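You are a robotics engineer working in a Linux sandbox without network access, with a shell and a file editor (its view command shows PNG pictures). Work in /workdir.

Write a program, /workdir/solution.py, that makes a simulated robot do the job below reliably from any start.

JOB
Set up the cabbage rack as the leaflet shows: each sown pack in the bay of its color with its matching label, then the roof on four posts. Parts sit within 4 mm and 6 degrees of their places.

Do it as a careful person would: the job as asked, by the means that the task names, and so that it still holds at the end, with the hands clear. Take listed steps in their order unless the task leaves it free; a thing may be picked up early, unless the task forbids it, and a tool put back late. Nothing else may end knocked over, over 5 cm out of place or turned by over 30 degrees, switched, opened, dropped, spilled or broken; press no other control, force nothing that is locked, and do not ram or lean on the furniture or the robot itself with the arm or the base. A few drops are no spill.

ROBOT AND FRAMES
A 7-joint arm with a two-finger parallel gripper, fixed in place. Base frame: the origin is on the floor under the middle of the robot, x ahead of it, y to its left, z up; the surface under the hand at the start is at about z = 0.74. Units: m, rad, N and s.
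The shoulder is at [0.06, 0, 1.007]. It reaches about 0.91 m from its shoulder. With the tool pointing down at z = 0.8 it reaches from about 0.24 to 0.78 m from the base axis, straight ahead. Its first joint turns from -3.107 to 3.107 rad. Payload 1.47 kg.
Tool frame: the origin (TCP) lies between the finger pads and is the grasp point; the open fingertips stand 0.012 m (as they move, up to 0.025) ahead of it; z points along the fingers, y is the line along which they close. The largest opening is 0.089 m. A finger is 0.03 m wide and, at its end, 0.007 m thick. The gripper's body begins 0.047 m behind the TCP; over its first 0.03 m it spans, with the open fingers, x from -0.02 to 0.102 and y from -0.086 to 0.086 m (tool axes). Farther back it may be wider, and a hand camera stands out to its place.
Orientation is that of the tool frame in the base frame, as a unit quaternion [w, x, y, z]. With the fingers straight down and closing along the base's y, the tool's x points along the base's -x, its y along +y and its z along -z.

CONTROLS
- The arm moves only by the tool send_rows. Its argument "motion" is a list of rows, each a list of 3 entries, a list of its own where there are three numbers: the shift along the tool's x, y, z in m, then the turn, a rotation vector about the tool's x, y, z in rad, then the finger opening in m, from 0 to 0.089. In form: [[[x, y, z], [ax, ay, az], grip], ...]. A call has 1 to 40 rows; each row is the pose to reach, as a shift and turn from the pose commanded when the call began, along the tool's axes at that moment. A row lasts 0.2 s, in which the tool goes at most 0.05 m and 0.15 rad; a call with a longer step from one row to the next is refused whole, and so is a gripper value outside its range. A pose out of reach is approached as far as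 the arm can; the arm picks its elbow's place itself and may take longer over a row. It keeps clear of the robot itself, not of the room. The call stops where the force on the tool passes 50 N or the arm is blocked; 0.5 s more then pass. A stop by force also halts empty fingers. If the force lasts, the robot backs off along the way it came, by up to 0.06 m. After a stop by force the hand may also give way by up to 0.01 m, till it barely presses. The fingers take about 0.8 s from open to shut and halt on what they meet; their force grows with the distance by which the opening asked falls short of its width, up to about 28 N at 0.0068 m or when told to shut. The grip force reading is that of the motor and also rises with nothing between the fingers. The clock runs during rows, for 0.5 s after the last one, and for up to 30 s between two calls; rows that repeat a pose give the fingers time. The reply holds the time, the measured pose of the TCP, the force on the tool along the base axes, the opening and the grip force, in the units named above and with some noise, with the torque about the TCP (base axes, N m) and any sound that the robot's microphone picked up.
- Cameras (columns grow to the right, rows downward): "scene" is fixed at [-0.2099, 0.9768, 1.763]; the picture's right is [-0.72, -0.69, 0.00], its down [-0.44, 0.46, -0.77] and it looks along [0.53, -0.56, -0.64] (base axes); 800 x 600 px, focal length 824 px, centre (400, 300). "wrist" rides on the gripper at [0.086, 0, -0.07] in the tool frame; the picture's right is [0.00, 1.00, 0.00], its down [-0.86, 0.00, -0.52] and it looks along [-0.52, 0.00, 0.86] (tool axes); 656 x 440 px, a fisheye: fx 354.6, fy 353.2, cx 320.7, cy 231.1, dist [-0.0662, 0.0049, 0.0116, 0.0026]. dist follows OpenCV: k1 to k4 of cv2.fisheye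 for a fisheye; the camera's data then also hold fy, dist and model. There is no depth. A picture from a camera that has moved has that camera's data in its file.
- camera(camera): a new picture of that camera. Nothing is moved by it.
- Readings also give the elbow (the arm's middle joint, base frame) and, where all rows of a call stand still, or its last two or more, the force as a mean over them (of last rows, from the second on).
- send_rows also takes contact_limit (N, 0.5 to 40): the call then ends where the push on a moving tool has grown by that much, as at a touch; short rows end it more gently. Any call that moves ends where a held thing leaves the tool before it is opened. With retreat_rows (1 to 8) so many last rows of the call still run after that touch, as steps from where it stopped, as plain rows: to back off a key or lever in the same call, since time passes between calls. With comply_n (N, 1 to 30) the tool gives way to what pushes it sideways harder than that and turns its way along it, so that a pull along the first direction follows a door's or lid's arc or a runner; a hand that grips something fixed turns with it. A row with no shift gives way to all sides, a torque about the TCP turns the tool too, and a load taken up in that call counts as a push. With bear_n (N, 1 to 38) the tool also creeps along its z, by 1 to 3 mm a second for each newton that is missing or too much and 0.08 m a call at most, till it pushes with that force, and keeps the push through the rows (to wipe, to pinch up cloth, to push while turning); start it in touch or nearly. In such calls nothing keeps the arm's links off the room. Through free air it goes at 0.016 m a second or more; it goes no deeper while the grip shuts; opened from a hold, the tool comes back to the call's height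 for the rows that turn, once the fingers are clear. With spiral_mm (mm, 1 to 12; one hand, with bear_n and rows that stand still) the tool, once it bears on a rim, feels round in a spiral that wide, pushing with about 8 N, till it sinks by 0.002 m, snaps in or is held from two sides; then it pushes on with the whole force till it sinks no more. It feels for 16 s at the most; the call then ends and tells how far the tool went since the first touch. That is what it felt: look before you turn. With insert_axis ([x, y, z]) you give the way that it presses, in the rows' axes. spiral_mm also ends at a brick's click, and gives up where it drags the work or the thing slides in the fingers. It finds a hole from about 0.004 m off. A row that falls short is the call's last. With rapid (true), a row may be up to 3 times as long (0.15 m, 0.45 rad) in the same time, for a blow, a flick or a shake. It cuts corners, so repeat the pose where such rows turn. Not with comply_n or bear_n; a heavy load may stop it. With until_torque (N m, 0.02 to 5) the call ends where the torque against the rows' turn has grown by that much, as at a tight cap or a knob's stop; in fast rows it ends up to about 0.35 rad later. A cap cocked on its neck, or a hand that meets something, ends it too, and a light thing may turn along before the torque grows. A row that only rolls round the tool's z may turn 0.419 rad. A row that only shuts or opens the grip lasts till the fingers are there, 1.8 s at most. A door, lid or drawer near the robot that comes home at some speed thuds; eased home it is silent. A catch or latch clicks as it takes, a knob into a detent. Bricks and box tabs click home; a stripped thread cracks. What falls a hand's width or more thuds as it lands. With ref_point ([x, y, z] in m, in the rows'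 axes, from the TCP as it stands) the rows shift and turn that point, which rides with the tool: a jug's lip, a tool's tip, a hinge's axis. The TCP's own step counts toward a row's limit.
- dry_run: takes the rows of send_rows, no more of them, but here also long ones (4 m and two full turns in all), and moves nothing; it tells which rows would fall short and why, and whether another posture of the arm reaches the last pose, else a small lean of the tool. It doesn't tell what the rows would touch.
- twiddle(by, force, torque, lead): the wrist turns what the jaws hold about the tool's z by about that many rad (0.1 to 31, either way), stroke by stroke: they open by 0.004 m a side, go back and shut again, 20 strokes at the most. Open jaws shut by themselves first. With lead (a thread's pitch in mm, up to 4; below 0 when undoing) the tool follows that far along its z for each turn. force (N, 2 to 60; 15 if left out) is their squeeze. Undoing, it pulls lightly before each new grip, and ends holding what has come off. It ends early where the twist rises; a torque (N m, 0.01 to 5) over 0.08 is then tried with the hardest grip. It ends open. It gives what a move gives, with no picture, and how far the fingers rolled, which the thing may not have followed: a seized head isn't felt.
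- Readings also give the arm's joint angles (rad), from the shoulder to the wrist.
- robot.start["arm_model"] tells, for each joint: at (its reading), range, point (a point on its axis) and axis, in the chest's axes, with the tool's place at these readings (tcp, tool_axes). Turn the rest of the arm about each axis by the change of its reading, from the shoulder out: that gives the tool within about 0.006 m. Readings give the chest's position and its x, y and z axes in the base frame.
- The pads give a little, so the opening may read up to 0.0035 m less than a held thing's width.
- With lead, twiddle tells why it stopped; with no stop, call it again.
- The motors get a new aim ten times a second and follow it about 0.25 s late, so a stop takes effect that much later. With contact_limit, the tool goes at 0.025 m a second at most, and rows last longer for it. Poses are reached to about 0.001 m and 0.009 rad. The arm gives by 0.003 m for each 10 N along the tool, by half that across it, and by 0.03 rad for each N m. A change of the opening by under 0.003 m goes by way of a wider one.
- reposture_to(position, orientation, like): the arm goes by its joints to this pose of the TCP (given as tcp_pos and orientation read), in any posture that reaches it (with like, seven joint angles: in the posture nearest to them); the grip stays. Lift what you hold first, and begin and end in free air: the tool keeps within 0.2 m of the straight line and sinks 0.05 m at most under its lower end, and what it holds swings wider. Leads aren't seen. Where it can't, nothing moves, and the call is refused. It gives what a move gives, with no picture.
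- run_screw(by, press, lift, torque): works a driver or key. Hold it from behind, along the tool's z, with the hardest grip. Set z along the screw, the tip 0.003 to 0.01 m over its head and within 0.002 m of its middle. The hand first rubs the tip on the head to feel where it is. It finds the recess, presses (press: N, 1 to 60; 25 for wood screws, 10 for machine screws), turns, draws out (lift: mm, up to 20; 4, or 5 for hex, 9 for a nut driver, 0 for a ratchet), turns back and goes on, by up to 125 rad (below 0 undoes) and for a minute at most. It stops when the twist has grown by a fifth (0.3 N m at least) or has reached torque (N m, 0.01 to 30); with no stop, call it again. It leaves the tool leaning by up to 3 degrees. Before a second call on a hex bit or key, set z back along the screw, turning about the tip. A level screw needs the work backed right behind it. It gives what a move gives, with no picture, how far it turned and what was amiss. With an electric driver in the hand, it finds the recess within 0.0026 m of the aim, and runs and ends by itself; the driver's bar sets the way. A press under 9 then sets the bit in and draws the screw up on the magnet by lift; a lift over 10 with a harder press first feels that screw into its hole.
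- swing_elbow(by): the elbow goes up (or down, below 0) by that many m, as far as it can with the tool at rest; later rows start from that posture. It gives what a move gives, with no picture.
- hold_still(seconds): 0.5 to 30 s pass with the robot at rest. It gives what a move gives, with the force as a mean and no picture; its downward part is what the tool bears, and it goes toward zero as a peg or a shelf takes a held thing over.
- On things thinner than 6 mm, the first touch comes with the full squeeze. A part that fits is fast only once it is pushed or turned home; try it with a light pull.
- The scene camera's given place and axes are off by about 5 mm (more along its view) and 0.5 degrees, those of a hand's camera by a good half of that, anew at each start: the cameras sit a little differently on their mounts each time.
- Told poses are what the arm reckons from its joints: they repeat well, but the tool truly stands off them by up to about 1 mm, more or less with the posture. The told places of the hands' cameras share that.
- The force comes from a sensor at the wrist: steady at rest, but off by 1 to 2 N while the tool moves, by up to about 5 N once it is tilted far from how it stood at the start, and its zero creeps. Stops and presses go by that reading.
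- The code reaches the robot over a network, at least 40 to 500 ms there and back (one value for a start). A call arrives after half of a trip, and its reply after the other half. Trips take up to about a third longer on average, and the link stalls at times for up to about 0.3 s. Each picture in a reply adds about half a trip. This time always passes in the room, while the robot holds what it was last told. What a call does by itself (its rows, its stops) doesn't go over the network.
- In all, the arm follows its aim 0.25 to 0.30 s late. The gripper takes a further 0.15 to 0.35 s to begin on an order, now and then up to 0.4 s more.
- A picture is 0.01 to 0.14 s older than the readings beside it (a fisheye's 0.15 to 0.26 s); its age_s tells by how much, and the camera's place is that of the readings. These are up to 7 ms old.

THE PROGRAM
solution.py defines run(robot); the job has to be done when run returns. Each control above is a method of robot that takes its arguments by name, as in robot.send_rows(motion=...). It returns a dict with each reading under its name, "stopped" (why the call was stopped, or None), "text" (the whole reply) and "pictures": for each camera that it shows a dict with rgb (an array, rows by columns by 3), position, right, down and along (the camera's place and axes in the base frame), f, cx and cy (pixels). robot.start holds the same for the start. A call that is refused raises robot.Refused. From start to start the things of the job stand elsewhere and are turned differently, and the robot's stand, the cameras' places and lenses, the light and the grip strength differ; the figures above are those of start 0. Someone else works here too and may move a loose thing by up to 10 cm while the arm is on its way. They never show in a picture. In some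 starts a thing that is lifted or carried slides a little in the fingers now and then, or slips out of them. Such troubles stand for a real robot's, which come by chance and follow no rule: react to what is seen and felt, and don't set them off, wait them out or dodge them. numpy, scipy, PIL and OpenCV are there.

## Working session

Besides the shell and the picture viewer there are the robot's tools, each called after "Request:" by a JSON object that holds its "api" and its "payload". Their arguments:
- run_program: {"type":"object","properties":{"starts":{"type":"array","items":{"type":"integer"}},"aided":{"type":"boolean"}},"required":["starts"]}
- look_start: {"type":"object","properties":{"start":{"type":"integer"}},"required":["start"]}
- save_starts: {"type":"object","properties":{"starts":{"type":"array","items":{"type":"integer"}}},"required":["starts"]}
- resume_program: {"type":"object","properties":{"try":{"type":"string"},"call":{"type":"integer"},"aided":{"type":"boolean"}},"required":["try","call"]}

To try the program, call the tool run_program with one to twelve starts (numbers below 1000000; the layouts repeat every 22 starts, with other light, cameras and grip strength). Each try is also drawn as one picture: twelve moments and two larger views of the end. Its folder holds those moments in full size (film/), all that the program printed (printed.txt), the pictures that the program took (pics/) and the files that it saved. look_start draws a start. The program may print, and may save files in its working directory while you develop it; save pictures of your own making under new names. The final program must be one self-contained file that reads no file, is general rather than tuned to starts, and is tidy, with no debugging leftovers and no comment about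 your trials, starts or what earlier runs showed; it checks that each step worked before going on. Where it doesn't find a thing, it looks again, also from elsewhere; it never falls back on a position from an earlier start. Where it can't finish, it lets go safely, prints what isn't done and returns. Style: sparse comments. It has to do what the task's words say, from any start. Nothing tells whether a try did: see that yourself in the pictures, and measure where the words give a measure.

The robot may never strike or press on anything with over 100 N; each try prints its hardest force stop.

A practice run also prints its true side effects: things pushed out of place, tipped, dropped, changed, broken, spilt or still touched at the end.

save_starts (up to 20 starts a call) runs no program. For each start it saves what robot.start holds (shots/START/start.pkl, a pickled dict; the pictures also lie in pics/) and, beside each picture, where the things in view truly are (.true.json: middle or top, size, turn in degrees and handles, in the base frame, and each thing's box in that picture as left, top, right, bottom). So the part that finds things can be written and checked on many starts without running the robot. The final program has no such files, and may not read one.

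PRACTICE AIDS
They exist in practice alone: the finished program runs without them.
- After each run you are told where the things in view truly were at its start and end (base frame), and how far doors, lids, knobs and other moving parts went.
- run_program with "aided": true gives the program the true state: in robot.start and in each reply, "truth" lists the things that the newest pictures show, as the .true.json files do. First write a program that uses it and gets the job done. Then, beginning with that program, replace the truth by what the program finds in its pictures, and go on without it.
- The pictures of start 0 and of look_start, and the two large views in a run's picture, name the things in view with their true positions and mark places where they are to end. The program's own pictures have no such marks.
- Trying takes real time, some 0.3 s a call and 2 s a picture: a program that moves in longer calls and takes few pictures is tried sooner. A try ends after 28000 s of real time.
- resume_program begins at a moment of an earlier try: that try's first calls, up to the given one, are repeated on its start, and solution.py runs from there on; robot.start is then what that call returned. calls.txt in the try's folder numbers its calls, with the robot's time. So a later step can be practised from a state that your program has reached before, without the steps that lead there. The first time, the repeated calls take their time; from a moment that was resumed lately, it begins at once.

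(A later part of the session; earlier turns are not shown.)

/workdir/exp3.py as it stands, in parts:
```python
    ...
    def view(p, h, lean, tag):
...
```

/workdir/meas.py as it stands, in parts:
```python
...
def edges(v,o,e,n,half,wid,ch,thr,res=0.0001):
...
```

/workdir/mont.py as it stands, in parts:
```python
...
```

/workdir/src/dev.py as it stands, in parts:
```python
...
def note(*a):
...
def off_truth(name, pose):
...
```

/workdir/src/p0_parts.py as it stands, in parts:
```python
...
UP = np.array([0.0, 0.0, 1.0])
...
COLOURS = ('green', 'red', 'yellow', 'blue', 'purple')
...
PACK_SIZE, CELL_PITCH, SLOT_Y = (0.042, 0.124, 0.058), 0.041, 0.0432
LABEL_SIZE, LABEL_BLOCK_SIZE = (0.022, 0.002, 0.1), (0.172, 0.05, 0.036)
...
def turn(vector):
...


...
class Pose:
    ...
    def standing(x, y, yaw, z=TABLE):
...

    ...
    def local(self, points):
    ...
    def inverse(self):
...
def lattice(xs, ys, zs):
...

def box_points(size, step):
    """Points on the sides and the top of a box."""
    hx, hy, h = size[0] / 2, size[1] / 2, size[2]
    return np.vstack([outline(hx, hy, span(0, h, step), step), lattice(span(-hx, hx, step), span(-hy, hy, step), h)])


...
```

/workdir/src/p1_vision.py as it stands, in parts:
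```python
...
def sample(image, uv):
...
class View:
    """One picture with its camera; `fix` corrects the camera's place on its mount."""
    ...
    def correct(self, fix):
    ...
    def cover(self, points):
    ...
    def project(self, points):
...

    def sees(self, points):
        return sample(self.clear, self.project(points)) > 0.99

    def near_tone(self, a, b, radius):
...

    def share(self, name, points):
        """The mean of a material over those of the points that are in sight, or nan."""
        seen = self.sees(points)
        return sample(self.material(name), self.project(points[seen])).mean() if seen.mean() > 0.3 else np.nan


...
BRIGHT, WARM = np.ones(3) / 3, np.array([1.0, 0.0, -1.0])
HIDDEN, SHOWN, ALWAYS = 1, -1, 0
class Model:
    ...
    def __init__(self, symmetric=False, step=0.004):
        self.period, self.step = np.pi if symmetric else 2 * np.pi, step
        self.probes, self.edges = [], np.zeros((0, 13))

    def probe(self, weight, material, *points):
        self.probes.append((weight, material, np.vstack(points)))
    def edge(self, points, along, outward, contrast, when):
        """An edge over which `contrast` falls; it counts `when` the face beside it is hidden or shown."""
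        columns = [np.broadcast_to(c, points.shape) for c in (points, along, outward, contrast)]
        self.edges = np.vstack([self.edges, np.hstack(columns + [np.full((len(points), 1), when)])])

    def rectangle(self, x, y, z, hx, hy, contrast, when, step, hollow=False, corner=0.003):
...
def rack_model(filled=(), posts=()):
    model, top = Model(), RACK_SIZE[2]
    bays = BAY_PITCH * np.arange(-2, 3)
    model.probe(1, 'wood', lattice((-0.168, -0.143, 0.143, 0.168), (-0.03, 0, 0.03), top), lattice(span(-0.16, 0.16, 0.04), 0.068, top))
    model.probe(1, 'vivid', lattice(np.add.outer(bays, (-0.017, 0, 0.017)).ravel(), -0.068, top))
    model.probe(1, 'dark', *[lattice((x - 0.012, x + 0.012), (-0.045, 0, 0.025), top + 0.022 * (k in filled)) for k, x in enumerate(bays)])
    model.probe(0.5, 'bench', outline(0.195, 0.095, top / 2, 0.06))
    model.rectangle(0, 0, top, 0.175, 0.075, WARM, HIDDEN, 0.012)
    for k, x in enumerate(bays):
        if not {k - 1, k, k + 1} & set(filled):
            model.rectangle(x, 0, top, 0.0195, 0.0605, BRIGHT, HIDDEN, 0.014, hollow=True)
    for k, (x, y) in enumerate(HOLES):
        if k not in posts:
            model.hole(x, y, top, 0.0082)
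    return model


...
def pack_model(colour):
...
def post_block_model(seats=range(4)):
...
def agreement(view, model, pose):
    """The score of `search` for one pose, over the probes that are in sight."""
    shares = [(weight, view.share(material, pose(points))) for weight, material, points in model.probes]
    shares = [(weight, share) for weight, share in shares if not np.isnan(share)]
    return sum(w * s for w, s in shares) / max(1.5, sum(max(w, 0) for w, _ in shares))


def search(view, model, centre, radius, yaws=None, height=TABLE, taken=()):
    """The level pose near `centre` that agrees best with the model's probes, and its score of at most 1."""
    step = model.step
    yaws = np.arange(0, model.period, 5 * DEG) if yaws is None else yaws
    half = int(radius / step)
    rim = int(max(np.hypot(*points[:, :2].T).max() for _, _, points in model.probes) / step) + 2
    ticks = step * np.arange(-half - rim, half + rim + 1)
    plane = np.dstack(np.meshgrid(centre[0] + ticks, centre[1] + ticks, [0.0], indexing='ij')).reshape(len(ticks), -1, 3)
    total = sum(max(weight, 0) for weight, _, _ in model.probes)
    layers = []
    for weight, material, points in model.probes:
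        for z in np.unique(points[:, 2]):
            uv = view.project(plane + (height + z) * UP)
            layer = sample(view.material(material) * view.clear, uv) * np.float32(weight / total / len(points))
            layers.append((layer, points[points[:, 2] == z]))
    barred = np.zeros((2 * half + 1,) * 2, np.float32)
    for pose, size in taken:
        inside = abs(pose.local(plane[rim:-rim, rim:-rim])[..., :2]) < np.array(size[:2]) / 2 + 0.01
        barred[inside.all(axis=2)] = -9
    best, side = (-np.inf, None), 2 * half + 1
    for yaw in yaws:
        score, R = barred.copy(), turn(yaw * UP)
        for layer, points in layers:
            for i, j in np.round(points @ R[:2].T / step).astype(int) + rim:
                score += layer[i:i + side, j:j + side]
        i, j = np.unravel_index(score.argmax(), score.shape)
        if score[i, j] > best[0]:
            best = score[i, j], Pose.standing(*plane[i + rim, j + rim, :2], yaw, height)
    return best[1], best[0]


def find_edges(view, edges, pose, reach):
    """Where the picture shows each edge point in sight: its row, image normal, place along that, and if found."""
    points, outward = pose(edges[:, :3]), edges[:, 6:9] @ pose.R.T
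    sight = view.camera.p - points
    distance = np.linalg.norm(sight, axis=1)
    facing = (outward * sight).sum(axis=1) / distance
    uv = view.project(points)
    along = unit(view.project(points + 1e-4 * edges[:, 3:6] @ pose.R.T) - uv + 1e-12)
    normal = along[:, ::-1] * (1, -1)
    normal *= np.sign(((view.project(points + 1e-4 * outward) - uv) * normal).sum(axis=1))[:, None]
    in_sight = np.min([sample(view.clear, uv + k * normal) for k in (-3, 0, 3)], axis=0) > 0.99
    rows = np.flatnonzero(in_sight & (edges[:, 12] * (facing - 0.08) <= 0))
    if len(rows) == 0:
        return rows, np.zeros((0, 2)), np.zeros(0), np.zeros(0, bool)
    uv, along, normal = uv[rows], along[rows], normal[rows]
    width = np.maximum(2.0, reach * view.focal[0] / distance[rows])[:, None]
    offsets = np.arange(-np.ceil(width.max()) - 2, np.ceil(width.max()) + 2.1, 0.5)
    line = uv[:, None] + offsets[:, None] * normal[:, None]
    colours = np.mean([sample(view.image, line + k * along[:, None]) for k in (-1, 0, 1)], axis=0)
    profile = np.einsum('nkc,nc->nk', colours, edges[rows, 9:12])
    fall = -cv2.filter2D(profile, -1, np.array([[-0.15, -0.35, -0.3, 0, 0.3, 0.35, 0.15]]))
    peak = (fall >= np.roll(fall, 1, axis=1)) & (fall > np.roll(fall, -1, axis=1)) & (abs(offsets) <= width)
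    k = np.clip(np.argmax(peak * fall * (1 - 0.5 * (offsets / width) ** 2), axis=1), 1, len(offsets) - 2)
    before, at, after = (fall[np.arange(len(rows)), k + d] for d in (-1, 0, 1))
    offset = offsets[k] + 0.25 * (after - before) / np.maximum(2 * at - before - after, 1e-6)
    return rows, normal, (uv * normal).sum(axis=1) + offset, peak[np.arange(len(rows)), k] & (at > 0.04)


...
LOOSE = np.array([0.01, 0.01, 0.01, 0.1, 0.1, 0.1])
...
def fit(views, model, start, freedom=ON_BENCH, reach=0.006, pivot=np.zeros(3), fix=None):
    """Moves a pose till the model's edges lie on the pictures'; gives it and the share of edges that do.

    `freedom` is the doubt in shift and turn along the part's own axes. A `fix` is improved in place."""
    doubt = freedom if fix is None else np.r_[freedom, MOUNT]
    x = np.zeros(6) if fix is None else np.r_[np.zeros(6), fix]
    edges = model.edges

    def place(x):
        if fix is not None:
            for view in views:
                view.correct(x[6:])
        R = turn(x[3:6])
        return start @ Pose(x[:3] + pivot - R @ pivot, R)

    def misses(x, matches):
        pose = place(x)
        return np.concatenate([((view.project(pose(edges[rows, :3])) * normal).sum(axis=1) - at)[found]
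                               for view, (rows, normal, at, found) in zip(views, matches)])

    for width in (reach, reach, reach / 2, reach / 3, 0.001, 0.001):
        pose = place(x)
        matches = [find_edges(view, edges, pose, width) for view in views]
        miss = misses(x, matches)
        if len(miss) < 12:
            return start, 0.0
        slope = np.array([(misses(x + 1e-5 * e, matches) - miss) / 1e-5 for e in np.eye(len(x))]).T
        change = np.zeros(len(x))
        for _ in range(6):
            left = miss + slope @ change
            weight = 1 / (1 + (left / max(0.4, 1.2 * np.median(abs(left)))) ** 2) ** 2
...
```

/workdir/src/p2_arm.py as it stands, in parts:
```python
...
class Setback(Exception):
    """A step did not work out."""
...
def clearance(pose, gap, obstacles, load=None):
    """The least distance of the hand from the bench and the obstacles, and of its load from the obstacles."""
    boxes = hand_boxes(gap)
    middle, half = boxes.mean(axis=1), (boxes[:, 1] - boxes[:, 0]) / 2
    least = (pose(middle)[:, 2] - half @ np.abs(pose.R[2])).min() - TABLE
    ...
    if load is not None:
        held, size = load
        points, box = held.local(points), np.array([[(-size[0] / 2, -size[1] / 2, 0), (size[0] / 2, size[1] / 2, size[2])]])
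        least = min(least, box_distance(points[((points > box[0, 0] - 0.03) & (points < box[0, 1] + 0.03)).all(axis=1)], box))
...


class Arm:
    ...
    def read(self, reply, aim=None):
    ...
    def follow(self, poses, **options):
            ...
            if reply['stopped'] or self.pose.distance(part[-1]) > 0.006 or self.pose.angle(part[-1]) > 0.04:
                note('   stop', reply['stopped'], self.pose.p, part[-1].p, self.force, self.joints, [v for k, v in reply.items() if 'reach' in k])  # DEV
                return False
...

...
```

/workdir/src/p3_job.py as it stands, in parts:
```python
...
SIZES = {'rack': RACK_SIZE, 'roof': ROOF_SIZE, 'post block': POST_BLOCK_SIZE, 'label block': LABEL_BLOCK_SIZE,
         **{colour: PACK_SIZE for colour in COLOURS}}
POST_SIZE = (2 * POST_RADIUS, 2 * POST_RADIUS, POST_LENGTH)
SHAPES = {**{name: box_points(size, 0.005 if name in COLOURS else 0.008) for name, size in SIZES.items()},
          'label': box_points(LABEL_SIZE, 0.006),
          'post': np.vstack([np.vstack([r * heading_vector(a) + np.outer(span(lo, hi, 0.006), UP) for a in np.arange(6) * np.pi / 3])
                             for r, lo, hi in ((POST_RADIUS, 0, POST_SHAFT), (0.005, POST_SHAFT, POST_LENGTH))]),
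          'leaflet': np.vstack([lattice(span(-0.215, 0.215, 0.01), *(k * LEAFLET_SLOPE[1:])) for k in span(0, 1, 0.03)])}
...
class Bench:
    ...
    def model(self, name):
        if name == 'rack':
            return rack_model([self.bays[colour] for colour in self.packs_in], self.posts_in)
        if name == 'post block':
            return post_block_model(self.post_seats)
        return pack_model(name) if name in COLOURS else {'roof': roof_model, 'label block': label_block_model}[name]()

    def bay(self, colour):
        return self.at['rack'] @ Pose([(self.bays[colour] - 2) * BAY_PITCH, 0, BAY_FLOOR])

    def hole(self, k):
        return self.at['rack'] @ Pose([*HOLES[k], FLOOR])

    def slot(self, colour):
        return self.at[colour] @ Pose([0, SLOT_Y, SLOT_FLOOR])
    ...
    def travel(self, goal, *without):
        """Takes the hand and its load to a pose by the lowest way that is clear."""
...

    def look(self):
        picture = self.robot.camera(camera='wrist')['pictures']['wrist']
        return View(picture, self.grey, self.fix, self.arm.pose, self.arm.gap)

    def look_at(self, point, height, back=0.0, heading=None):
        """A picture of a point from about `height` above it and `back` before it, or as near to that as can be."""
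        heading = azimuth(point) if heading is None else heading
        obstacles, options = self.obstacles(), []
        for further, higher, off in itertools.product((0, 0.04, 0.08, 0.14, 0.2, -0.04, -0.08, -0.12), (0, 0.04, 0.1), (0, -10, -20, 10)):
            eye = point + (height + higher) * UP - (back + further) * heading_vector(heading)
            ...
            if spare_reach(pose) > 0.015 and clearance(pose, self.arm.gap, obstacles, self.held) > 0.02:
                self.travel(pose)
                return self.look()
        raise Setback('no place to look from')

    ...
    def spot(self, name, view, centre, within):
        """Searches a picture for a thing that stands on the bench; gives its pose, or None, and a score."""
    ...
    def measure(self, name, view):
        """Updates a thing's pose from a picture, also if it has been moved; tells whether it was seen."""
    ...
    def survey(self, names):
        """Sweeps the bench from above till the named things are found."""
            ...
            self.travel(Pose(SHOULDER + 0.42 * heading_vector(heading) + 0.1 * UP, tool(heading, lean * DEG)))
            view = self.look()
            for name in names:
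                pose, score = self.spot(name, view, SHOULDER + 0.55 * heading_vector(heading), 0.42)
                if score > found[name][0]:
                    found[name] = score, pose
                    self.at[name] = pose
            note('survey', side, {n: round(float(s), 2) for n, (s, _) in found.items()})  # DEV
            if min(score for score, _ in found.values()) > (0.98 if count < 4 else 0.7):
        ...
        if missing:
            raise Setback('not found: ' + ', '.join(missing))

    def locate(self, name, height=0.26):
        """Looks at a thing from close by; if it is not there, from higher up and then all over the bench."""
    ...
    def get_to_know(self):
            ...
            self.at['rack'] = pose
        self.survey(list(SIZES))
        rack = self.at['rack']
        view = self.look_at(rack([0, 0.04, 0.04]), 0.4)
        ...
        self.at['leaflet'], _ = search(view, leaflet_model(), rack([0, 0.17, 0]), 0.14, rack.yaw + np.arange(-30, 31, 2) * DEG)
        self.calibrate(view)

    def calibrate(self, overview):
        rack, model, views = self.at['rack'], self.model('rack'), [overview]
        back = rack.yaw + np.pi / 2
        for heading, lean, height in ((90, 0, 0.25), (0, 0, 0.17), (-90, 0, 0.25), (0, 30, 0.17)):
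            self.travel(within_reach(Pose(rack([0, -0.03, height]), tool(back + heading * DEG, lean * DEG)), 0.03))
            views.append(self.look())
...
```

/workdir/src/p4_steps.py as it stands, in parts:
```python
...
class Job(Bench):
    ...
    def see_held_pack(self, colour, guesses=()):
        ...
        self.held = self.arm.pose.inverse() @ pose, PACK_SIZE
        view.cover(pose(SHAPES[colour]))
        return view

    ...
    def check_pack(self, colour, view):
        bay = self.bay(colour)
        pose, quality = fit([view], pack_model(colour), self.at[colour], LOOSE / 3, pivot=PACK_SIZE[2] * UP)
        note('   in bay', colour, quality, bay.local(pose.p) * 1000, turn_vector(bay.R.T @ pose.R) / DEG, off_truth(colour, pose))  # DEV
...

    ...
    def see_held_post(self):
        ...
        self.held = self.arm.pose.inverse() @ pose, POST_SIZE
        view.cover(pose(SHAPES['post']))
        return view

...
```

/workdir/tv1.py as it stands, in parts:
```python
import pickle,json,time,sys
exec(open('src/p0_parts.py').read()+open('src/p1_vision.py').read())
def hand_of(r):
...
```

```bash
cd /workdir; tail -n +7 runs/008_start0/notes.txt | cut -c1-260
```

```text
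17 44s PACK purple
20 51s    measure purple 0.506 0.512 [0.383 0.256 0.0001] 0.681 T[1.1 10.3 0.0 y0.1 t0]
20 51s    searched purple [-0.141 -9.66 0.0002]
23 57s    gripped purple pack 0.0418 [-0.3 -0.3 0.2]
26 64s    held purple 0.758 0.972 [-1.43 1.3 0.504] [-0.141 -0.104 0.073] T[-0.1 1.6 0.9 y-0.4 t0]
26 64s    measure rack 0.756 0.962 [-0.0402 -0.0488 -0] 0.0216 T[-0.3 1.4 0.0 y-0.2 t0]
29 72s    stop stopped in row 10: the force on the tool changed by as much as was asked; the commanded pose now lies on the row's line, as far along as the tool got [0.536 -0.0265 0.814] [0.535 -0.0265 0.809] [-0.1 0.3 0] [0.059 0.257 -0.117 2.2 0.049 0.688 0.
29 72s    lowered [0.918 -0.484 0.606] [-0.1 0.3 0] 0.0418
32 76s    in bay purple 0.954 [0.858 0.574 0.803] [-0.0497 0.0927 0.301] T[0.6 0.9 0.8 y0.1 t0]
32 76s PACK red
35 85s    measure red 0.883 0.992 [1.5 -7.15 0.0001] 0.129 T[-0.1 0.4 0.0 y-0.3 t0]
35 85s    searched red [1.5 -7.15 0.0001]
38 92s    gripped red pack 0.0418 [-0.1 0 -0.1]
41 101s    held red 0.985 0.944 [-0.414 1.2 0.911] [-0.0921 -0.442 0.295] T[0.2 0.6 0.8 y0.0 t0]
41 101s    measure rack 0.506 0.776 [0.411 0.24 0.0001] 0.0351 T[0.1 1.6 0.0 y-0.2 t0]
41 101s    searched rack [0.973 0.171 -0.0003]
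44 109s    stop stopped in row 8: the force on the tool changed by as much as was asked; the commanded pose now lies on the row's line, as far along as the tool got [0.552 0.148 0.814] [0.552 0.148 0.808] [-0.5 -0.2 0.1] [0.281 0.356 0.009 2.05 0 0.735 0.38] [
44 109s    lowered [0.448 0.413 0.91] [-0.5 -0.2 0.1] 0.0418
47 113s    in bay red 0.816 [0.431 -0.24 0.376] [-0.401 -0.0701 -0.0175] T[-0.3 0.9 0.4 y-0.0 t0]
47 113s PACK blue
50 118s    measure blue 0.96 0.979 [-3.51 -8.6 0.0001] -0.0808 T[-0.2 1.2 0.0 y0.4 t0]
50 118s    searched blue [-3.51 -8.61 0.0001]
53 124s    gripped blue pack 0.0418 [-0.5 -0.1 0]
56 130s    held blue 1 0.892 [-0.891 -0.377 0.251] [-0.207 -0.186 -0.0923] T[0.0 1.1 0.2 y0.1 t0]
56 130s    measure rack 0.664 0.795 [0.139 -0.0611 -0] -0.0766 T[0.8 1.5 0.0 y-0.1 t0]
59 138s    stop stopped in row 9: the force on the tool changed by as much as was asked; the commanded pose now lies on the row's line, as far along as the tool got [0.543 0.0318 0.814] [0.542 0.0319 0.809] [-0.4 -0.4 0.1] [0.112 0.274 -0.049 2.17 0.028 0.693 
59 138s    lowered [0.0965 0.211 0.454] [-0.4 -0.4 0.1] 0.0418
62 142s    in bay blue 0.897 [-0.527 0.287 0.681] [0.0042 -0.0496 0.163] T[-0.0 1.2 0.7 y0.1 t0]
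62 142s PACK green
65 151s    measure green 0.887 0.999 [0.162 -5.07 0.0001] 0.669 T[-0.4 1.0 0.0 y0.5 t0]
68 157s    gripped green pack 0.0418 [-0.3 0 -0.2]
71 165s    held green 0.985 0.959 [-0.745 0.801 0.286] [-0.208 -0.0181 0.0359] T[0.3 0.4 0.5 y0.1 t0]
71 165s    measure rack 0.527 0.72 [0.644 -0.842 0] 0.241 T[1.4 0.6 0.0 y0.1 t0]
71 165s    searched rack None
73 168s    measure rack 0.807 0.667 [-0.955 0.108 -0.0001] -0.177 T[-0.2 1.6 -0.0 y-0.3 t0]
73 168s    searched rack None
75 171s    measure rack 0.784 0.665 [-1.18 0.361 0] -0.182 T[-0.4 1.8 0.0 y-0.3 t0]
75 171s    searched rack None
77 174s survey 0 {'rack': 0.0}
79 177s survey 38 {'rack': 0.0}
81 182s survey -34 {'rack': 1.05}
83 186s    measure rack 0.826 0.629 [0.0564 -0.983 -0.0001] -0.0774 T[-0.3 1.6 -0.0 y-0.3 t0]
83 186s    searched rack None
83 186s CRASH
Traceback (most recent call last):
  File "solution.py", line 1265, in run
    _run(_Spy(robot))
    ~~~~^^^^^^^^^^^^^
  File "solution.py", line 1231, in run
    Job(robot).complete()
    ~~~~~~~~~~~~~~~~~~~^^
  File "solution.py", line 1217, in complete
    self.do_pack(colour)
    ~~~~~~~~~~~~^^^^^^^^
  File "solution.py", line 1040, in do_pack
    self.place_pack(colour)
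    ~~~~~~~~~~~~~~~^^^^^^^^
  File "solution.py", line 1016, in place_pack
    self.locate('rack', 0.35)
    ~~~~~~~~~~~^^^^^^^^^^^^^^
  File "solution.py", line 802, in locate
    raise Setback(name + ' not found')
<run_path>.Setback: rack not found

83 186s cpu 6.55
```

```bash
cd /workdir && ls runs/008_start0/pics/*png | tail -9; python3 mont.py tmp/a.png 2 1.0 $(ls runs/008_start0/pics/*wrist.png | tail -7 | head -4)
```

```text
runs/008_start0/pics/080_wrist.png
runs/008_start0/pics/084_wrist.png
runs/008_start0/pics/091_wrist.png
runs/008_start0/pics/094_wrist.png
runs/008_start0/pics/096_wrist.png
runs/008_start0/pics/098_wrist.png
runs/008_start0/pics/100_wrist.png
runs/008_start0/pics/103_wrist.png
runs/008_start0/pics/105_wrist.png
```

View /workdir/tmp/a.png

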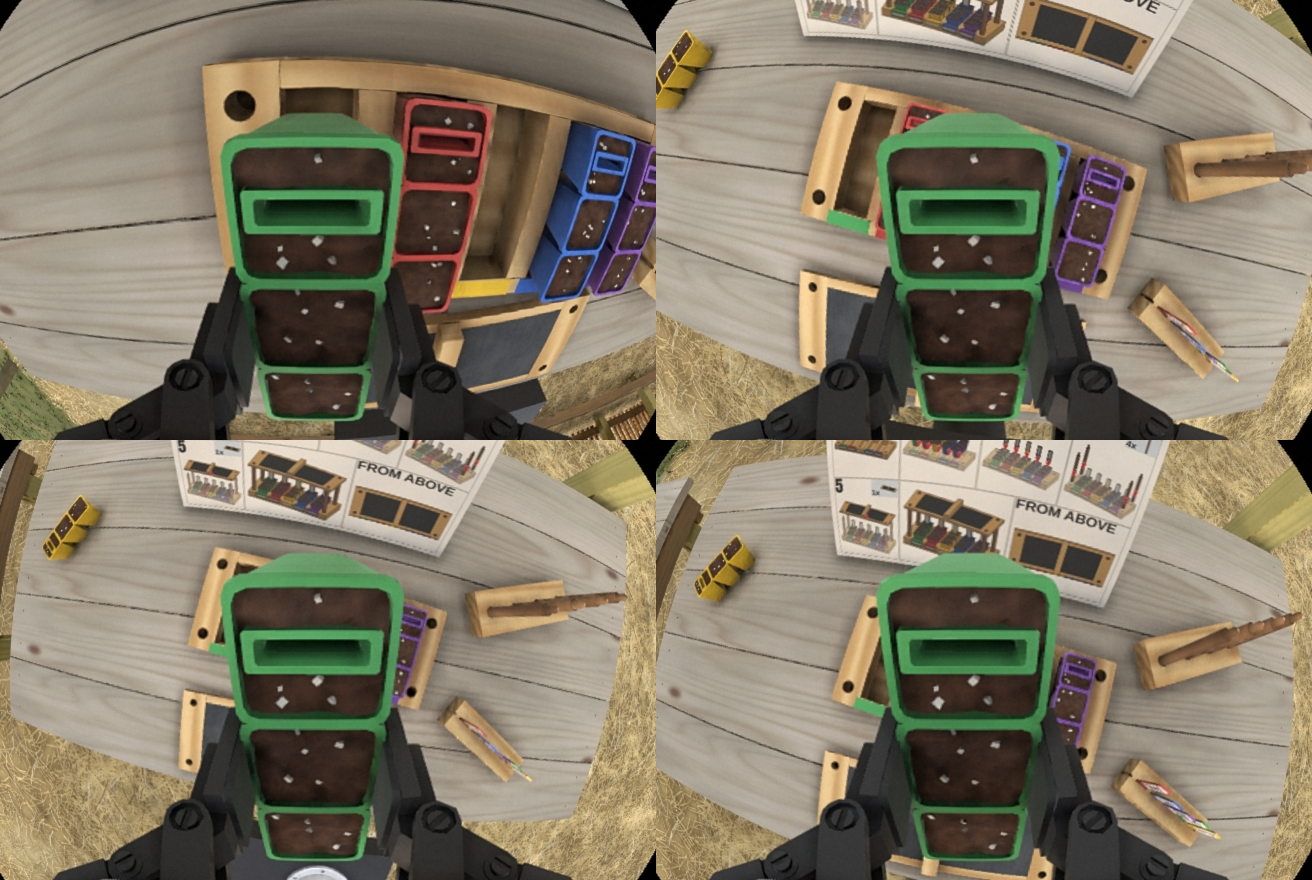

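```bash
cd /workdir && python3 - <<'E'
p='src/p1_vision.py'; s=open(p).read()
def rep(a,b,n=1):
    global s
    assert s.count(a)>=1, a
    s=s.replace(a,b) if n==0 else s.replace(a,b,n)
rep('''    def sees(self, points):
        return sample(self.clear, self.project(points)) > 0.99
''','''    def sees(self, points, solids=()):
        seen = sample(self.clear, self.project(points)) > 0.99
        for pose, size in solids:
            eye = pose.local(self.camera.p)
            ray = pose.local(points) - eye + 1e-12
            low, high = (corners_of(size)[:, None] - eye) / ray
            enter, leave = np.minimum(low, high).max(axis=1), np.maximum(low, high).min(axis=1)
            seen &= (enter > leave) | ((1 - enter) * np.linalg.norm(ray, axis=1) < 0.002)
        return seen
''')
rep('''    def share(self, name, points):
        """The mean of a material over those of the points that are in sight, or nan."""
        seen = self.sees(points)
''','''    def share(self, name, points, solids=()):
        """The mean of a material over those of the points that are in sight, or nan."""
        seen = self.sees(points, solids)
''')
rep('''        self.probes, self.edges = [], np.zeros((0, 13))

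''','''        self.probes, self.edges, self.solids = [], np.zeros((0, 13)), []

    def include(self, part, pose, weight):
        self.probes += [(weight * w, material, np.round(pose(points), 3)) for w, material, points in part.probes if w >= 1]
        self.edge(pose(part.edges[:, :3]), part.edges[:, 3:6] @ pose.R.T, part.edges[:, 6:9] @ pose.R.T, part.edges[:, 9:12], part.edges[:, 12:])

    def solids_at(self, pose):
        return [(pose @ place, size) for place, size in self.solids]

''')
rep('''        self.edges = np.vstack([self.edges, np.hstack(columns + [np.full((len(points), 1), when)])])''',
    '''        self.edges = np.vstack([self.edges, np.hstack(columns + [np.broadcast_to(when, (len(points), 1))])])''')
rep('''    model.probe(1, 'dark', *[lattice((x - 0.012, x + 0.012), (-0.045, 0, 0.025), top + 0.022 * (k in filled)) for k, x in enumerate(bays)])
''','''    empty = [x for k, x in enumerate(bays) if k not in filled]
    for x in empty:
        model.probe(0.2, 'dark', lattice((x - 0.012, x + 0.012), (-0.045, 0, 0.025), top))
        model.rectangle(x, 0, top, 0.0195, 0.0605, BRIGHT, HIDDEN, 0.014, hollow=True)
''')
rep('''    for k, x in enumerate(bays):
        if not {k - 1, k, k + 1} & set(filled):
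            model.rectangle(x, 0, top, 0.0195, 0.0605, BRIGHT, HIDDEN, 0.014, hollow=True)
''','')
rep('''    shares = [(weight, view.share(material, pose(points))) for weight, material, points in model.probes]''',
    '''    shares = [(weight, view.share(material, pose(points), model.solids_at(pose))) for weight, material, points in model.probes]''')
rep('''def find_edges(view, edges, pose, reach):''','''def find_edges(view, model, pose, reach):''')
rep('''    points, outward = pose(edges[:, :3]), edges[:, 6:9] @ pose.R.T
''','''    edges = model.edges
    points, outward = pose(edges[:, :3]), edges[:, 6:9] @ pose.R.T
''')
rep('''    rows = np.flatnonzero(in_sight & (edges[:, 12]''','''    rows = np.flatnonzero(in_sight & view.sees(points, model.solids_at(pose)) & (edges[:, 12]''')
rep('''find_edges(view, edges, pose, width)''','''find_edges(view, model, pose, width)''')
# search: normalise by what is in sight
old=s[s.index("    layers = []\n"):s.index("    return best[1], best[0]")]
new='''    layers = []
    for weight, material, points in model.probes:
        for z in np.unique(points[:, 2]):
            uv = view.project(plane + (height + z) * UP)
            clear = sample(view.clear, uv) * np.float32(weight / total / len(points))
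            layers.append((np.dstack([sample(view.material(material), uv) * clear, np.maximum(clear, 0)]), points[points[:, 2] == z]))
    barred = np.zeros((2 * half + 1,) * 2, np.float32)
    for pose, size in taken:
        inside = abs(pose.local(plane[rim:-rim, rim:-rim])[..., :2]) < np.array(size[:2]) / 2 + 0.01
        barred[inside.all(axis=2)] = -9
    best, side = (-np.inf, None), 2 * half + 1
    for yaw in yaws:
        sums, R = np.zeros((side, side, 2), np.float32), turn(yaw * UP)
        for layer, points in layers:
            for i, j in np.round(points @ R[:2].T / step).astype(int) + rim:
                sums += layer[i:i + side, j:j + side]
        score = barred + sums[..., 0] / (0.4 + 0.6 * sums[..., 1])
        i, j = np.unravel_index(score.argmax(), score.shape)
        if score[i, j] > best[0]:
            best = score[i, j], Pose.standing(*plane[i + rim, j + rim, :2], yaw, height)
'''
s=s.replace(old,new)
open(p,'w').write(s)

p='src/p0_parts.py'; s=open(p).read()
rep('''def box_points(size, step):''','''def corners_of(size):
    """The low and the high corner of a box that stands on its origin."""
    return np.array([(-size[0] / 2, -size[1] / 2, 0), (size[0] / 2, size[1] / 2, size[2])])


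def box_points(size, step):''')
open(p,'w').write(s)

p='src/p2_arm.py'; s=open(p).read()
rep('''np.array([[(-size[0] / 2, -size[1] / 2, 0), (size[0] / 2, size[1] / 2, size[2])]])''','''corners_of(size)[None]''')
open(p,'w').write(s)

p='src/p3_job.py'; s=open(p).read()
rep('''        if name == 'rack':
            return rack_model([self.bays[colour] for colour in self.packs_in], self.posts_in)
        if name == 'post block':
            return post_block_model(self.post_seats)
        return pack_model(name) if name in COLOURS else {'roof': roof_model, 'label block': label_block_model}[name]()
''','''        if name == 'rack':
            model = rack_model([self.bays[colour] for colour in self.packs_in], self.posts_in)
            for colour in self.packs_in:
                model.include(pack_model(colour), self.at['rack'].inverse() @ self.at[colour], 0.25)
        elif name == 'post block':
            model = post_block_model(self.post_seats)
        else:
            model = pack_model(name) if name in COLOURS else {'roof': roof_model, 'label block': label_block_model}[name]()
        if name == 'rack' or name in self.packs_in:
            solids = [(self.at[c], PACK_SIZE) for c in self.packs_in] + [(self.slot(c), LABEL_SIZE) for c in self.labels_in]
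            model.solids = [(self.at[name].inverse() @ pose, size) for pose, size in solids + [(self.hole(k), POST_SIZE) for k in self.posts_in]]
        return model
''')
rep('''    def look(self):
        picture = self.robot.camera(camera='wrist')['pictures']['wrist']
        return View(picture, self.grey, self.fix, self.arm.pose, self.arm.gap)
''','''    def look(self):
        picture = self.robot.camera(camera='wrist')['pictures']['wrist']
        return View(picture, self.grey, self.fix, self.arm.pose, self.arm.gap)

    def without_load(self, view):
        if self.held:
            view.cover((self.arm.pose @ self.held[0])(box_points(self.held[1], 0.02)))
        return view
''')
rep('''                self.travel(pose)
                return self.look()''','''                self.travel(pose)
                return self.without_load(self.look())''')
rep('''            view = self.look()
            for name in names:''','''            view = self.without_load(self.look())
            for name in names:''')
rep('''                    found[name] = score, pose
                    self.at[name] = pose
''','''                    found[name] = score, view
                    self.place(name, pose)
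''')
rep('''        if name == 'rack':
            for colour in self.packs_in:
                self.at[colour] = pose @ self.at['rack'].inverse() @ self.at[colour]
        self.at[name] = pose
        return True
''','''        self.place(name, pose)
        return True

    def place(self, name, pose):
        if name == 'rack':
            for colour in self.packs_in:
                self.at[colour] = pose @ self.at['rack'].inverse() @ self.at[colour]
        self.at[name] = pose
''')
rep('''            raise Setback('not found: ' + ', '.join(missing))
''','''            raise Setback('not found: ' + ', '.join(missing))
        return {name: view for name, (_, view) in found.items()}
''')
rep('''        self.survey(list(SIZES))
''','''        views = self.survey(list(SIZES))
''')
rep('''        self.calibrate(view)
''','''        self.calibrate(view)
        for name in set(SIZES) - {'rack'}:
            views[name].correct(self.fix)
            pose, _ = self.spot(name, views[name], self.at[name].p, 0.04)
            self.at[name] = pose or self.at[name]
            note('   refit', name, off_truth(name, self.at[name]))  # DEV
''')
open(p,'w').write(s)

p='src/p4_steps.py'; s=open(p).read()
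rep('''        view.cover(pose(SHAPES[colour]))
        return view''','''        return self.without_load(view)''')
rep('''        view.cover(pose(SHAPES['post']))
        return view''','''        return self.without_load(view)''')
rep('''fit([view], pack_model(colour), self.at[colour], LOOSE / 3''','''fit([view], self.model(colour), self.at[colour], LOOSE / 3''')
rep('''            view = self.look()
            self.measure('rack', view)
            self.check_pack''','''            view = self.without_load(self.look())
            self.measure('rack', view)
            self.check_pack''')
open(p,'w').write(s)
p='src/p2_arm.py'; s=open(p).read()
rep("note('   stop', reply['stopped'], self.pose.p, part[-1].p, self.force, self.joints, [v for k, v in reply.items() if 'reach' in k])",
    "note('   stop', *([str(reply['stopped'])[:50]] if 'as much as was asked' in str(reply['stopped']) else [reply['stopped'], self.pose.p, part[-1].p, self.force, self.joints, reply['text'][-300:]]))")
open(p,'w').write(s)
E
./build.sh; cat tv1.py | head -50
```

```text
1310 solution.py
import pickle,json,time,sys
exec(open('src/p0_parts.py').read()+open('src/p1_vision.py').read())
def hand_of(r):
    q=r['orientation']; return Pose(r['tcp_pos'],Rotation.from_quat([*q[1:],q[0]]).as_matrix())
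def truth(s):
    T={}
    th=json.load(open(f'shots/{s%22}/pics/000_scene.true.json'))['things']
    for t in th: T[t['name']]=Pose.standing(*t['centre'][:2],t['yaw']*DEG)
    ps=[t for t in th if t['name']=='roof post']; T['posts']=Pose.standing(*np.mean([t['centre'][:2] for t in ps],0),ps[0]['yaw']*DEG)
    T['labels']=T['purple stake label']
    return T
M={'rack base':rack_model(),'rack roof':roof_model(),'posts':post_block_model(),'labels':label_block_model(),**{c+' cell pack':pack_model(c) for c in COLOURS}}
def err(p,t,m): 
    per=np.pi if m is M['posts'] else m.period
    return '%5.1f %5.1f %4.1f'%(*((p.p-t.p)[:2]*1000),((p.yaw-t.yaw+per/2)%per-per/2)/DEG)
if __name__=='__main__':
  for s in map(int,sys.argv[1:]):
    L={t:(r,l) for t,r,l in pickle.load(open(f'runs/005_start{s}/log.pkl','rb'))}; T=truth(s)
    g=bench_grey(L['over0'][0]['pictures']['wrist']['rgb'])
    V={t:View(r['pictures']['wrist'],g,hand=hand_of(l)) for t,(r,l) in L.items()}
    fix=np.zeros(6); t0=time.time()
    p,q=fit([V[k] for k in('over0','cal0','cal1','cal2','cal3')],M['rack base'],T['rack base'],fix=fix); print(s,'cal',(fix*1000).round(1),err(p,T['rack base'],M['rack base']),q,time.time()-t0)
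    for v in V.values(): v.correct(fix)
    for n,m in M.items():
        o=[]
        for k in ['over38','over0','over-34']:
            t0=time.time(); p,sc=search(V[k],m,V[k].camera.p*1.15,0.42); t1=time.time()-t0
            p2,q=fit([V[k]],m,p)
            o.append('%.2f %.2f '%(sc,q)+(err(p2,T[n],m) if p2.distance(T[n])<.03 else '   wrong        '))
        print('%-8s'%n[:8],' | '.join(o),'%.1fs'%t1)
    p,sc=search(V['over0'],leaflet_model(),T['rack base']([0,.15,0]),0.12,T['rack base'].yaw+np.arange(-30,30,2)*DEG); print('leaf',p.p,p.yaw/DEG,sc)
```

```bash
cd /workdir && python3 tv1.py 0 54
```

```text
0 cal [ 1.3  0.8  2.2 -3.9  6.9 -2.8]  -0.1   1.5 -0.4 0.9251559251559252 0.06093955039978027
rack bas 0.79 1.00  -0.7   1.3 -0.4 | 0.99 0.95  -0.1   1.7 -0.3 | 0.90 0.96   0.4   1.8 -0.4 0.2s
rack roo 0.80 0.99  -1.1   0.8  0.2 | 0.89 0.94  -1.0   0.8  0.4 | 0.57 1.00  -0.6   1.1  0.4 0.1s
posts    0.55 0.23    wrong         | 0.95 0.75  -6.4  16.5  0.3 | 0.92 0.81  -0.2   3.1  0.4 0.2s
labels   0.66 0.33    wrong         | 0.65 0.38    wrong         | 0.98 0.89   0.6  -1.3 -0.0 0.1s
green ce 0.95 0.97  -0.3   1.4  0.3 | 0.94 0.93  -0.2   2.4  0.6 | 0.43 0.26    wrong         0.3s
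red cell 0.93 0.98  -0.2   1.5 -0.2 | 0.74 0.93  -0.5   3.0 -0.4 | 0.49 0.28    wrong         0.3s
yellow c 0.82 0.94  -0.4   1.7  0.2 | 0.54 0.20    wrong         | 0.38 0.23    wrong         0.2s
blue cel 0.98 0.81   0.3   0.4  0.3 | 0.99 0.95   0.4   2.3  0.2 | 0.37 0.15    wrong         0.2s
purple c 0.97 0.96   0.3   0.9  0.1 | 0.96 0.98  -0.2   2.4 -0.3 | 0.40 0.39    wrong         0.2s
leaf [0.7024292  0.12992664 0.74      ] -91.0 0.83190095
54 cal [-1.4 -0.6  3.4 -4.9  1.8 -2. ]   0.4   0.9  1.0 0.7401490947816827 0.052977800369262695
rack bas 0.96 0.76   3.5   4.3  1.1 | 1.00 0.90   0.5   1.9  0.8 | 0.94 0.79   1.9  -3.5  0.8 0.2s
rack roo 0.53 0.77   2.2   1.7  0.3 | 0.97 0.79   1.7  -0.6  0.7 | 0.60 0.89   2.2  -3.1  0.7 0.1s
posts    0.56 0.36    wrong         | 0.84 0.51  -7.3  13.2 -0.3 | 0.88 0.78   3.2  -1.2 -0.0 0.2s
labels   0.69 0.68    wrong         | 0.67 0.58    wrong         | 0.98 0.86   1.5  -0.7  0.2 0.1s
green ce 0.88 0.84  -0.6   4.1  1.2 | 0.82 0.90  -2.1  -0.1  0.9 | 0.36 0.35    wrong         0.2s
red cell 0.95 0.74  -0.0   2.5  0.5 | 0.94 0.77  -1.4  -0.6  0.6 | 0.37 0.11    wrong         0.2s
yellow c 0.75 0.86  -2.6   0.6  1.3 | 0.59 0.85  -1.7  -2.6  1.2 | 0.41 0.26    wrong         0.2s
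blue cel 0.94 0.77  -0.5   4.0  0.2 | 0.92 0.87  -1.3   0.9 -0.0 | 0.63 0.91   2.3  -4.9 -0.2 0.2s
purple c 0.98 0.88  -1.0   1.5  0.1 | 0.90 0.93  -2.4  -1.4  0.1 | 0.39 0.35    wrong         0.2s
leaf [0.5145751  0.55625571 0.74      ] -47.0 0.87284476
```

Request:
{"api": "run_program", "payload": {"starts": [0], "aided": true}}

```text
start 0: the program ran to its end; ended at 266 s after 120 calls; force stops 0; side effects: none; picture: runs/009_start0/film.png
truly, at the start (base frame, m): rack base middle [0.547, 0.089, 0.76], turned -95.0 degrees; green cell pack middle [0.6, 0.431, 0.769], turned 80.0 degrees; green stake label middle [0.403, -0.245, 0.796], turned -119.0 degrees; red cell pack middle [0.388, 0.521, 0.769], turned 84.0 degrees; red stake label middle [0.45, -0.161, 0.796], turned -119.0 degrees; yellow cell pack middle [0.659, 0.564, 0.769], turned 53.0 degrees; yellow stake label middle [0.387, -0.273, 0.796], turned -119.0 degrees; blue cell pack middle [0.582, 0.323, 0.769], turned -81.0 degrees; blue stake label middle [0.432, -0.187, 0.796], turned -119.0 degrees; purple cell pack middle [0.427, 0.364, 0.769], turned 177.0 degrees; purple stake label middle [0.416, -0.215, 0.796], turned -119.0 degrees; roof post middle [0.624, -0.166, 0.849], turned -68.0 degrees; roof post middle [0.642, -0.21, 0.849], turned -68.0 degrees; roof post middle [0.66, -0.255, 0.849], turned -68.0 degrees; roof post middle [0.678, -0.299, 0.849], turned -68.0 degrees; rack roof middle [0.347, 0.103, 0.757], turned -90.0 degrees
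truly, at the end (base frame, m): rack base middle [0.547, 0.089, 0.76], turned -95.0 degrees; green cell pack middle [0.558, 0.205, 0.779], turned -95.0 degrees; green stake label middle [0.403, -0.245, 0.796], turned -119.0 degrees; red cell pack middle [0.553, 0.145, 0.779], turned -95.0 degrees; red stake label middle [0.45, -0.161, 0.796], turned -119.0 degrees; yellow cell pack middle [0.546, 0.089, 0.779], turned -95.0 degrees; yellow stake label middle [0.387, -0.273, 0.796], turned -119.0 degrees; blue cell pack middle [0.541, 0.033, 0.779], turned -95.0 degrees; blue stake label middle [0.432, -0.187, 0.796], turned -119.0 degrees; purple cell pack middle [0.536, -0.026, 0.779], turned -96.0 degrees; purple stake label middle [0.416, -0.215, 0.796], turned -119.0 degrees; roof post middle [0.624, -0.166, 0.849], turned -68.0 degrees; roof post middle [0.642, -0.21, 0.849], turned -68.0 degrees; roof post middle [0.66, -0.255, 0.849], turned -68.0 degrees; roof post middle [0.678, -0.299, 0.849], turned -68.0 degrees; rack roof middle [0.347, 0.103, 0.757], turned -90.0 degrees
  File "solution.py", line 1102, in read_labels
    self.label_seats = match_colours([view], edges, [c for c in COLOURS if c not in self.labels_in])
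                       ~~~~~~~~~~~~~^^^^^^^^^^^^^^^^^^^^^^^^^^^^^^^^^^^^^^^^^^^^^^^^^^^^^^^^^^^^^^^^
  File "solution.py", line 887, in match_colours
    raise Setback('the colours could not be told')
<run_path>.Setback: the colours could not be told
```

```bash
cd /workdir; tail -n +5 runs/009_start0/notes.txt | cut -c1-260
```

```text
17 46s calibrated [1.26 0.686 2.31 -4.03 7.44 -3.65] 0.93 T[-0.2 1.4 0.0 y-0.3 t0]
17 46s    colours (0, 1, 2, 3, 4) [1 1 1 1 1]
17 46s    refit label block 
17 46s    refit red T[-0.1 1.4 0.0 y-0.2 t0]
17 46s    refit roof T[-1.2 0.8 -0.0 y0.4 t0]
17 46s    refit purple T[-0.6 2.3 0.0 y-0.3 t0]
17 46s    refit post block 
17 46s    refit blue T[0.0 2.5 0.0 y0.4 t0]
17 46s    refit yellow T[-0.5 1.7 0.0 y0.2 t0]
17 46s    refit green T[0.0 1.6 0.0 y0.6 t0]
17 46s PACK purple
20 54s    measure purple 0.92 0.99 [1.04 -1.96 0.0003] 0.401 T[0.5 0.3 0.0 y0.1 t0]
23 60s    gripped purple pack 0.0418 [-0.2 0.1 -0.2]
26 67s    held purple 1 0.952 [-0.658 1.17 0.301] [-0.288 0.105 0.254] T[-0.2 1.1 0.6 y0.1 t0]
26 67s    measure rack 0.797 0.96 [-0.136 -0.159 -0.0003] -0.00817 T[-0.3 1.2 0.0 y-0.3 t0]
29 74s    stop stopped in row 8: the force on the tool changed by
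29 74s    lowered [-0.162 -0.23 0.502] [-0.2 0 -0.1] 0.0418
32 79s    in bay purple 0.874 [0.0491 0.314 0.664] [0.155 0.115 -0.149] T[0.2 1.6 0.7 y0.6 t0]
32 79s PACK blue
35 85s    measure blue 0.954 0.977 [0.145 -1.74 0.0002] 0.0622 T[0.1 0.8 0.0 y0.4 t0]
38 91s    gripped blue pack 0.0418 [0 -0.1 0]
41 97s    held blue 0.955 0.891 [-3.46 0.23 -0.562] [0.225 1.96 0.171] T[0.4 0.9 0.3 y0.0 t2]
41 97s    measure rack 0.843 0.965 [-0.0033 0.126 -0.0001] 0.0428 T[-0.3 1.3 0.0 y-0.2 t0]
44 105s    stop stopped in row 9: the force on the tool changed by
44 105s    lowered [-0.0291 -0.0643 0.972] [0.2 0.2 0.3] 0.0418
47 109s    in bay blue 0.874 [-0.892 0.0464 0.699] [0.0283 0.174 -0.0961] T[0.5 1.4 0.7 y-0.3 t0]
47 109s PACK red
50 118s    measure red 0.862 0.981 [-0.229 -1.1 -0] -0.0214 T[-0.4 0.3 -0.0 y-0.2 t0]
53 124s    gripped red pack 0.0418 [-0.3 -0.2 0.2]
56 133s    held red 1 0.962 [-0.766 0.518 0.637] [-0.23 0.149 0.149] T[-0.1 0.9 0.8 y-0.0 t0]
56 133s    measure rack 0.844 0.985 [0.483 -0.295 -0.0001] -0.0206 T[0.1 1.0 -0.0 y-0.3 t0]
59 141s    stop stopped in row 9: the force on the tool changed by
59 141s    lowered [0.981 -0.243 0.636] [0.2 0 0] 0.0418
62 145s    in bay red 0.586 [-0.0877 0.133 0.241] [0.185 -0.118 -0.153] T[-0.5 0.9 0.2 y0.6 t0]
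62 145s PACK green
65 154s    measure green 0.862 0.999 [-0.222 -0.77 0.0001] -0.0824 T[-0.2 0.9 0.0 y0.5 t0]
68 160s    gripped green pack 0.0418 [-0.2 -0.1 -0.2]
71 168s    held green 0.879 0.989 [-1.66 0.829 0.313] [-0.16 0.531 -0.0426] T[-0.3 1.3 0.0 y0.1 t0]
71 168s    measure rack 0.739 0.948 [-0.163 0.0922 0.0002] -0.0374 T[-0.0 1.1 0.0 y-0.3 t0]
74 176s    stop stopped in row 10: the force on the tool changed b
74 176s    lowered [0.31 0.284 0.501] [-0.4 -0.1 0] 0.0418
77 180s    in bay green 0.885 [0.203 0.16 0.452] [0.0497 -0.229 -0.11] T[-0.2 0.5 0.5 y-0.4 t0]
77 180s PACK yellow
79 184s    measure yellow 0.919 0.92 [-0.458 0.085 0.0001] -0.0869 T[-0.9 1.8 0.0 y0.1 t0]
79 184s    far grasp [-5.68 5.44 55.6] [-90 13.9 24.6] 0.0819 0.00913
82 192s    measure yellow 0.968 0.936 [0.806 -0.229 0.0003] -0.0481 T[-0.1 1.6 0.0 y0.1 t0]
84 198s    gripped yellow pack 0.0479 [-0.4 -0.7 1.2]
86 200s    held yellow 0.973 0.893 [3.19 -0.0768 -0.876] [0.105 -3.49 3.14] T[0.7 1.2 0.1 y0.2 t3]
88 203s    held yellow 0.986 0.911 [0.34 0.0041 0.0499] [0.0835 -0.398 0.14] T[-0.0 0.3 -0.1 y0.0 t0]
91 209s    stop stopped in row 9: the force on the tool changed by
91 209s    lowered [1.22 0.22 0.662] [-0.6 -1.4 -0.1] 0.0464
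96 222s    measure yellow 0.943 0.931 [0.232 -0.0403 0.0001] 0.157 T[-0.5 0.4 0.0 y0.2 t0]
99 228s    gripped yellow pack 0.0418 [-0.3 0 -0.1]
102 237s    held yellow 0.848 0.901 [-0.648 0.796 0.628] [0.14 -0.244 0.258] T[0.3 0.8 0.5 y0.3 t0]
102 237s    measure rack 0.666 0.941 [-0.152 0.0727 0.0002] 0.042 T[-0.2 1.2 0.0 y-0.3 t0]
105 245s    stop stopped in row 9: the force on the tool changed by
105 245s    lowered [-0.0442 0.827 0.333] [-0.2 -0.2 -0.1] 0.0418
108 249s    in bay yellow 0.805 [-0.474 -0.586 1.03] [0.0465 0.113 -0.0996] T[0.3 1.7 1.0 y-0.4 t0]
110 253s    measure label block 0.466 0.692 [-0.161 -0.283 -0] 0.177 
110 253s    searched label block None
112 256s    measure label block 0.867 0.975 [-0.121 -0.276 0.0001] 0.0804 
114 258s    measure label block 0.452 0.69 [0.0297 -0.0653 -0] -0.111 
114 258s    searched label block None
116 260s    measure label block 0.856 0.969 [-0.0661 -0.112 0.0001] 0.0506 
118 263s    measure label block 0.466 0.691 [-0.0159 0.133 -0] -0.0792 
118 263s    searched label block None
120 265s    measure label block 0.867 0.965 [0.326 0.238 0.0001] -0.014 
120 265s    colours (3, 0, 4, 1, 2) [0.683 0.169 0.608 0.981 0.562]
120 265s CRASH
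Traceback (most recent call last):
  File "solution.py", line 1305, in run
    _run(_Spy(robot))
    ~~~~^^^^^^^^^^^^^
  File "solution.py", line 1271, in run
    Job(robot).complete()
    ~~~~~~~~~~~~~~~~~~~^^
  File "solution.py", line 1258, in complete
    self.read_labels()
    ~~~~~~~~~~~~~~~~^^
  File "solution.py", line 1102, in read_labels
    self.label_seats = match_colours([view], edges, [c for c in COLOURS if c not in self.labels_in])
                       ~~~~~~~~~~~~~^^^^^^^^^^^^^^^^^^^^^^^^^^^^^^^^^^^^^^^^^^^^^^^^^^^^^^^^^^^^^^^^
  File "solution.py", line 887, in match_colours
    raise Setback('the colours could not be told')
<run_path>.Setback: the colours could not be told

120 265s cpu 10
```

```bash
cd /workdir && python3 mont.py tmp/a.png 2 1.0 $(ls runs/009_start0/pics/*wrist.png | tail -2)
```

```text
(no output)
```

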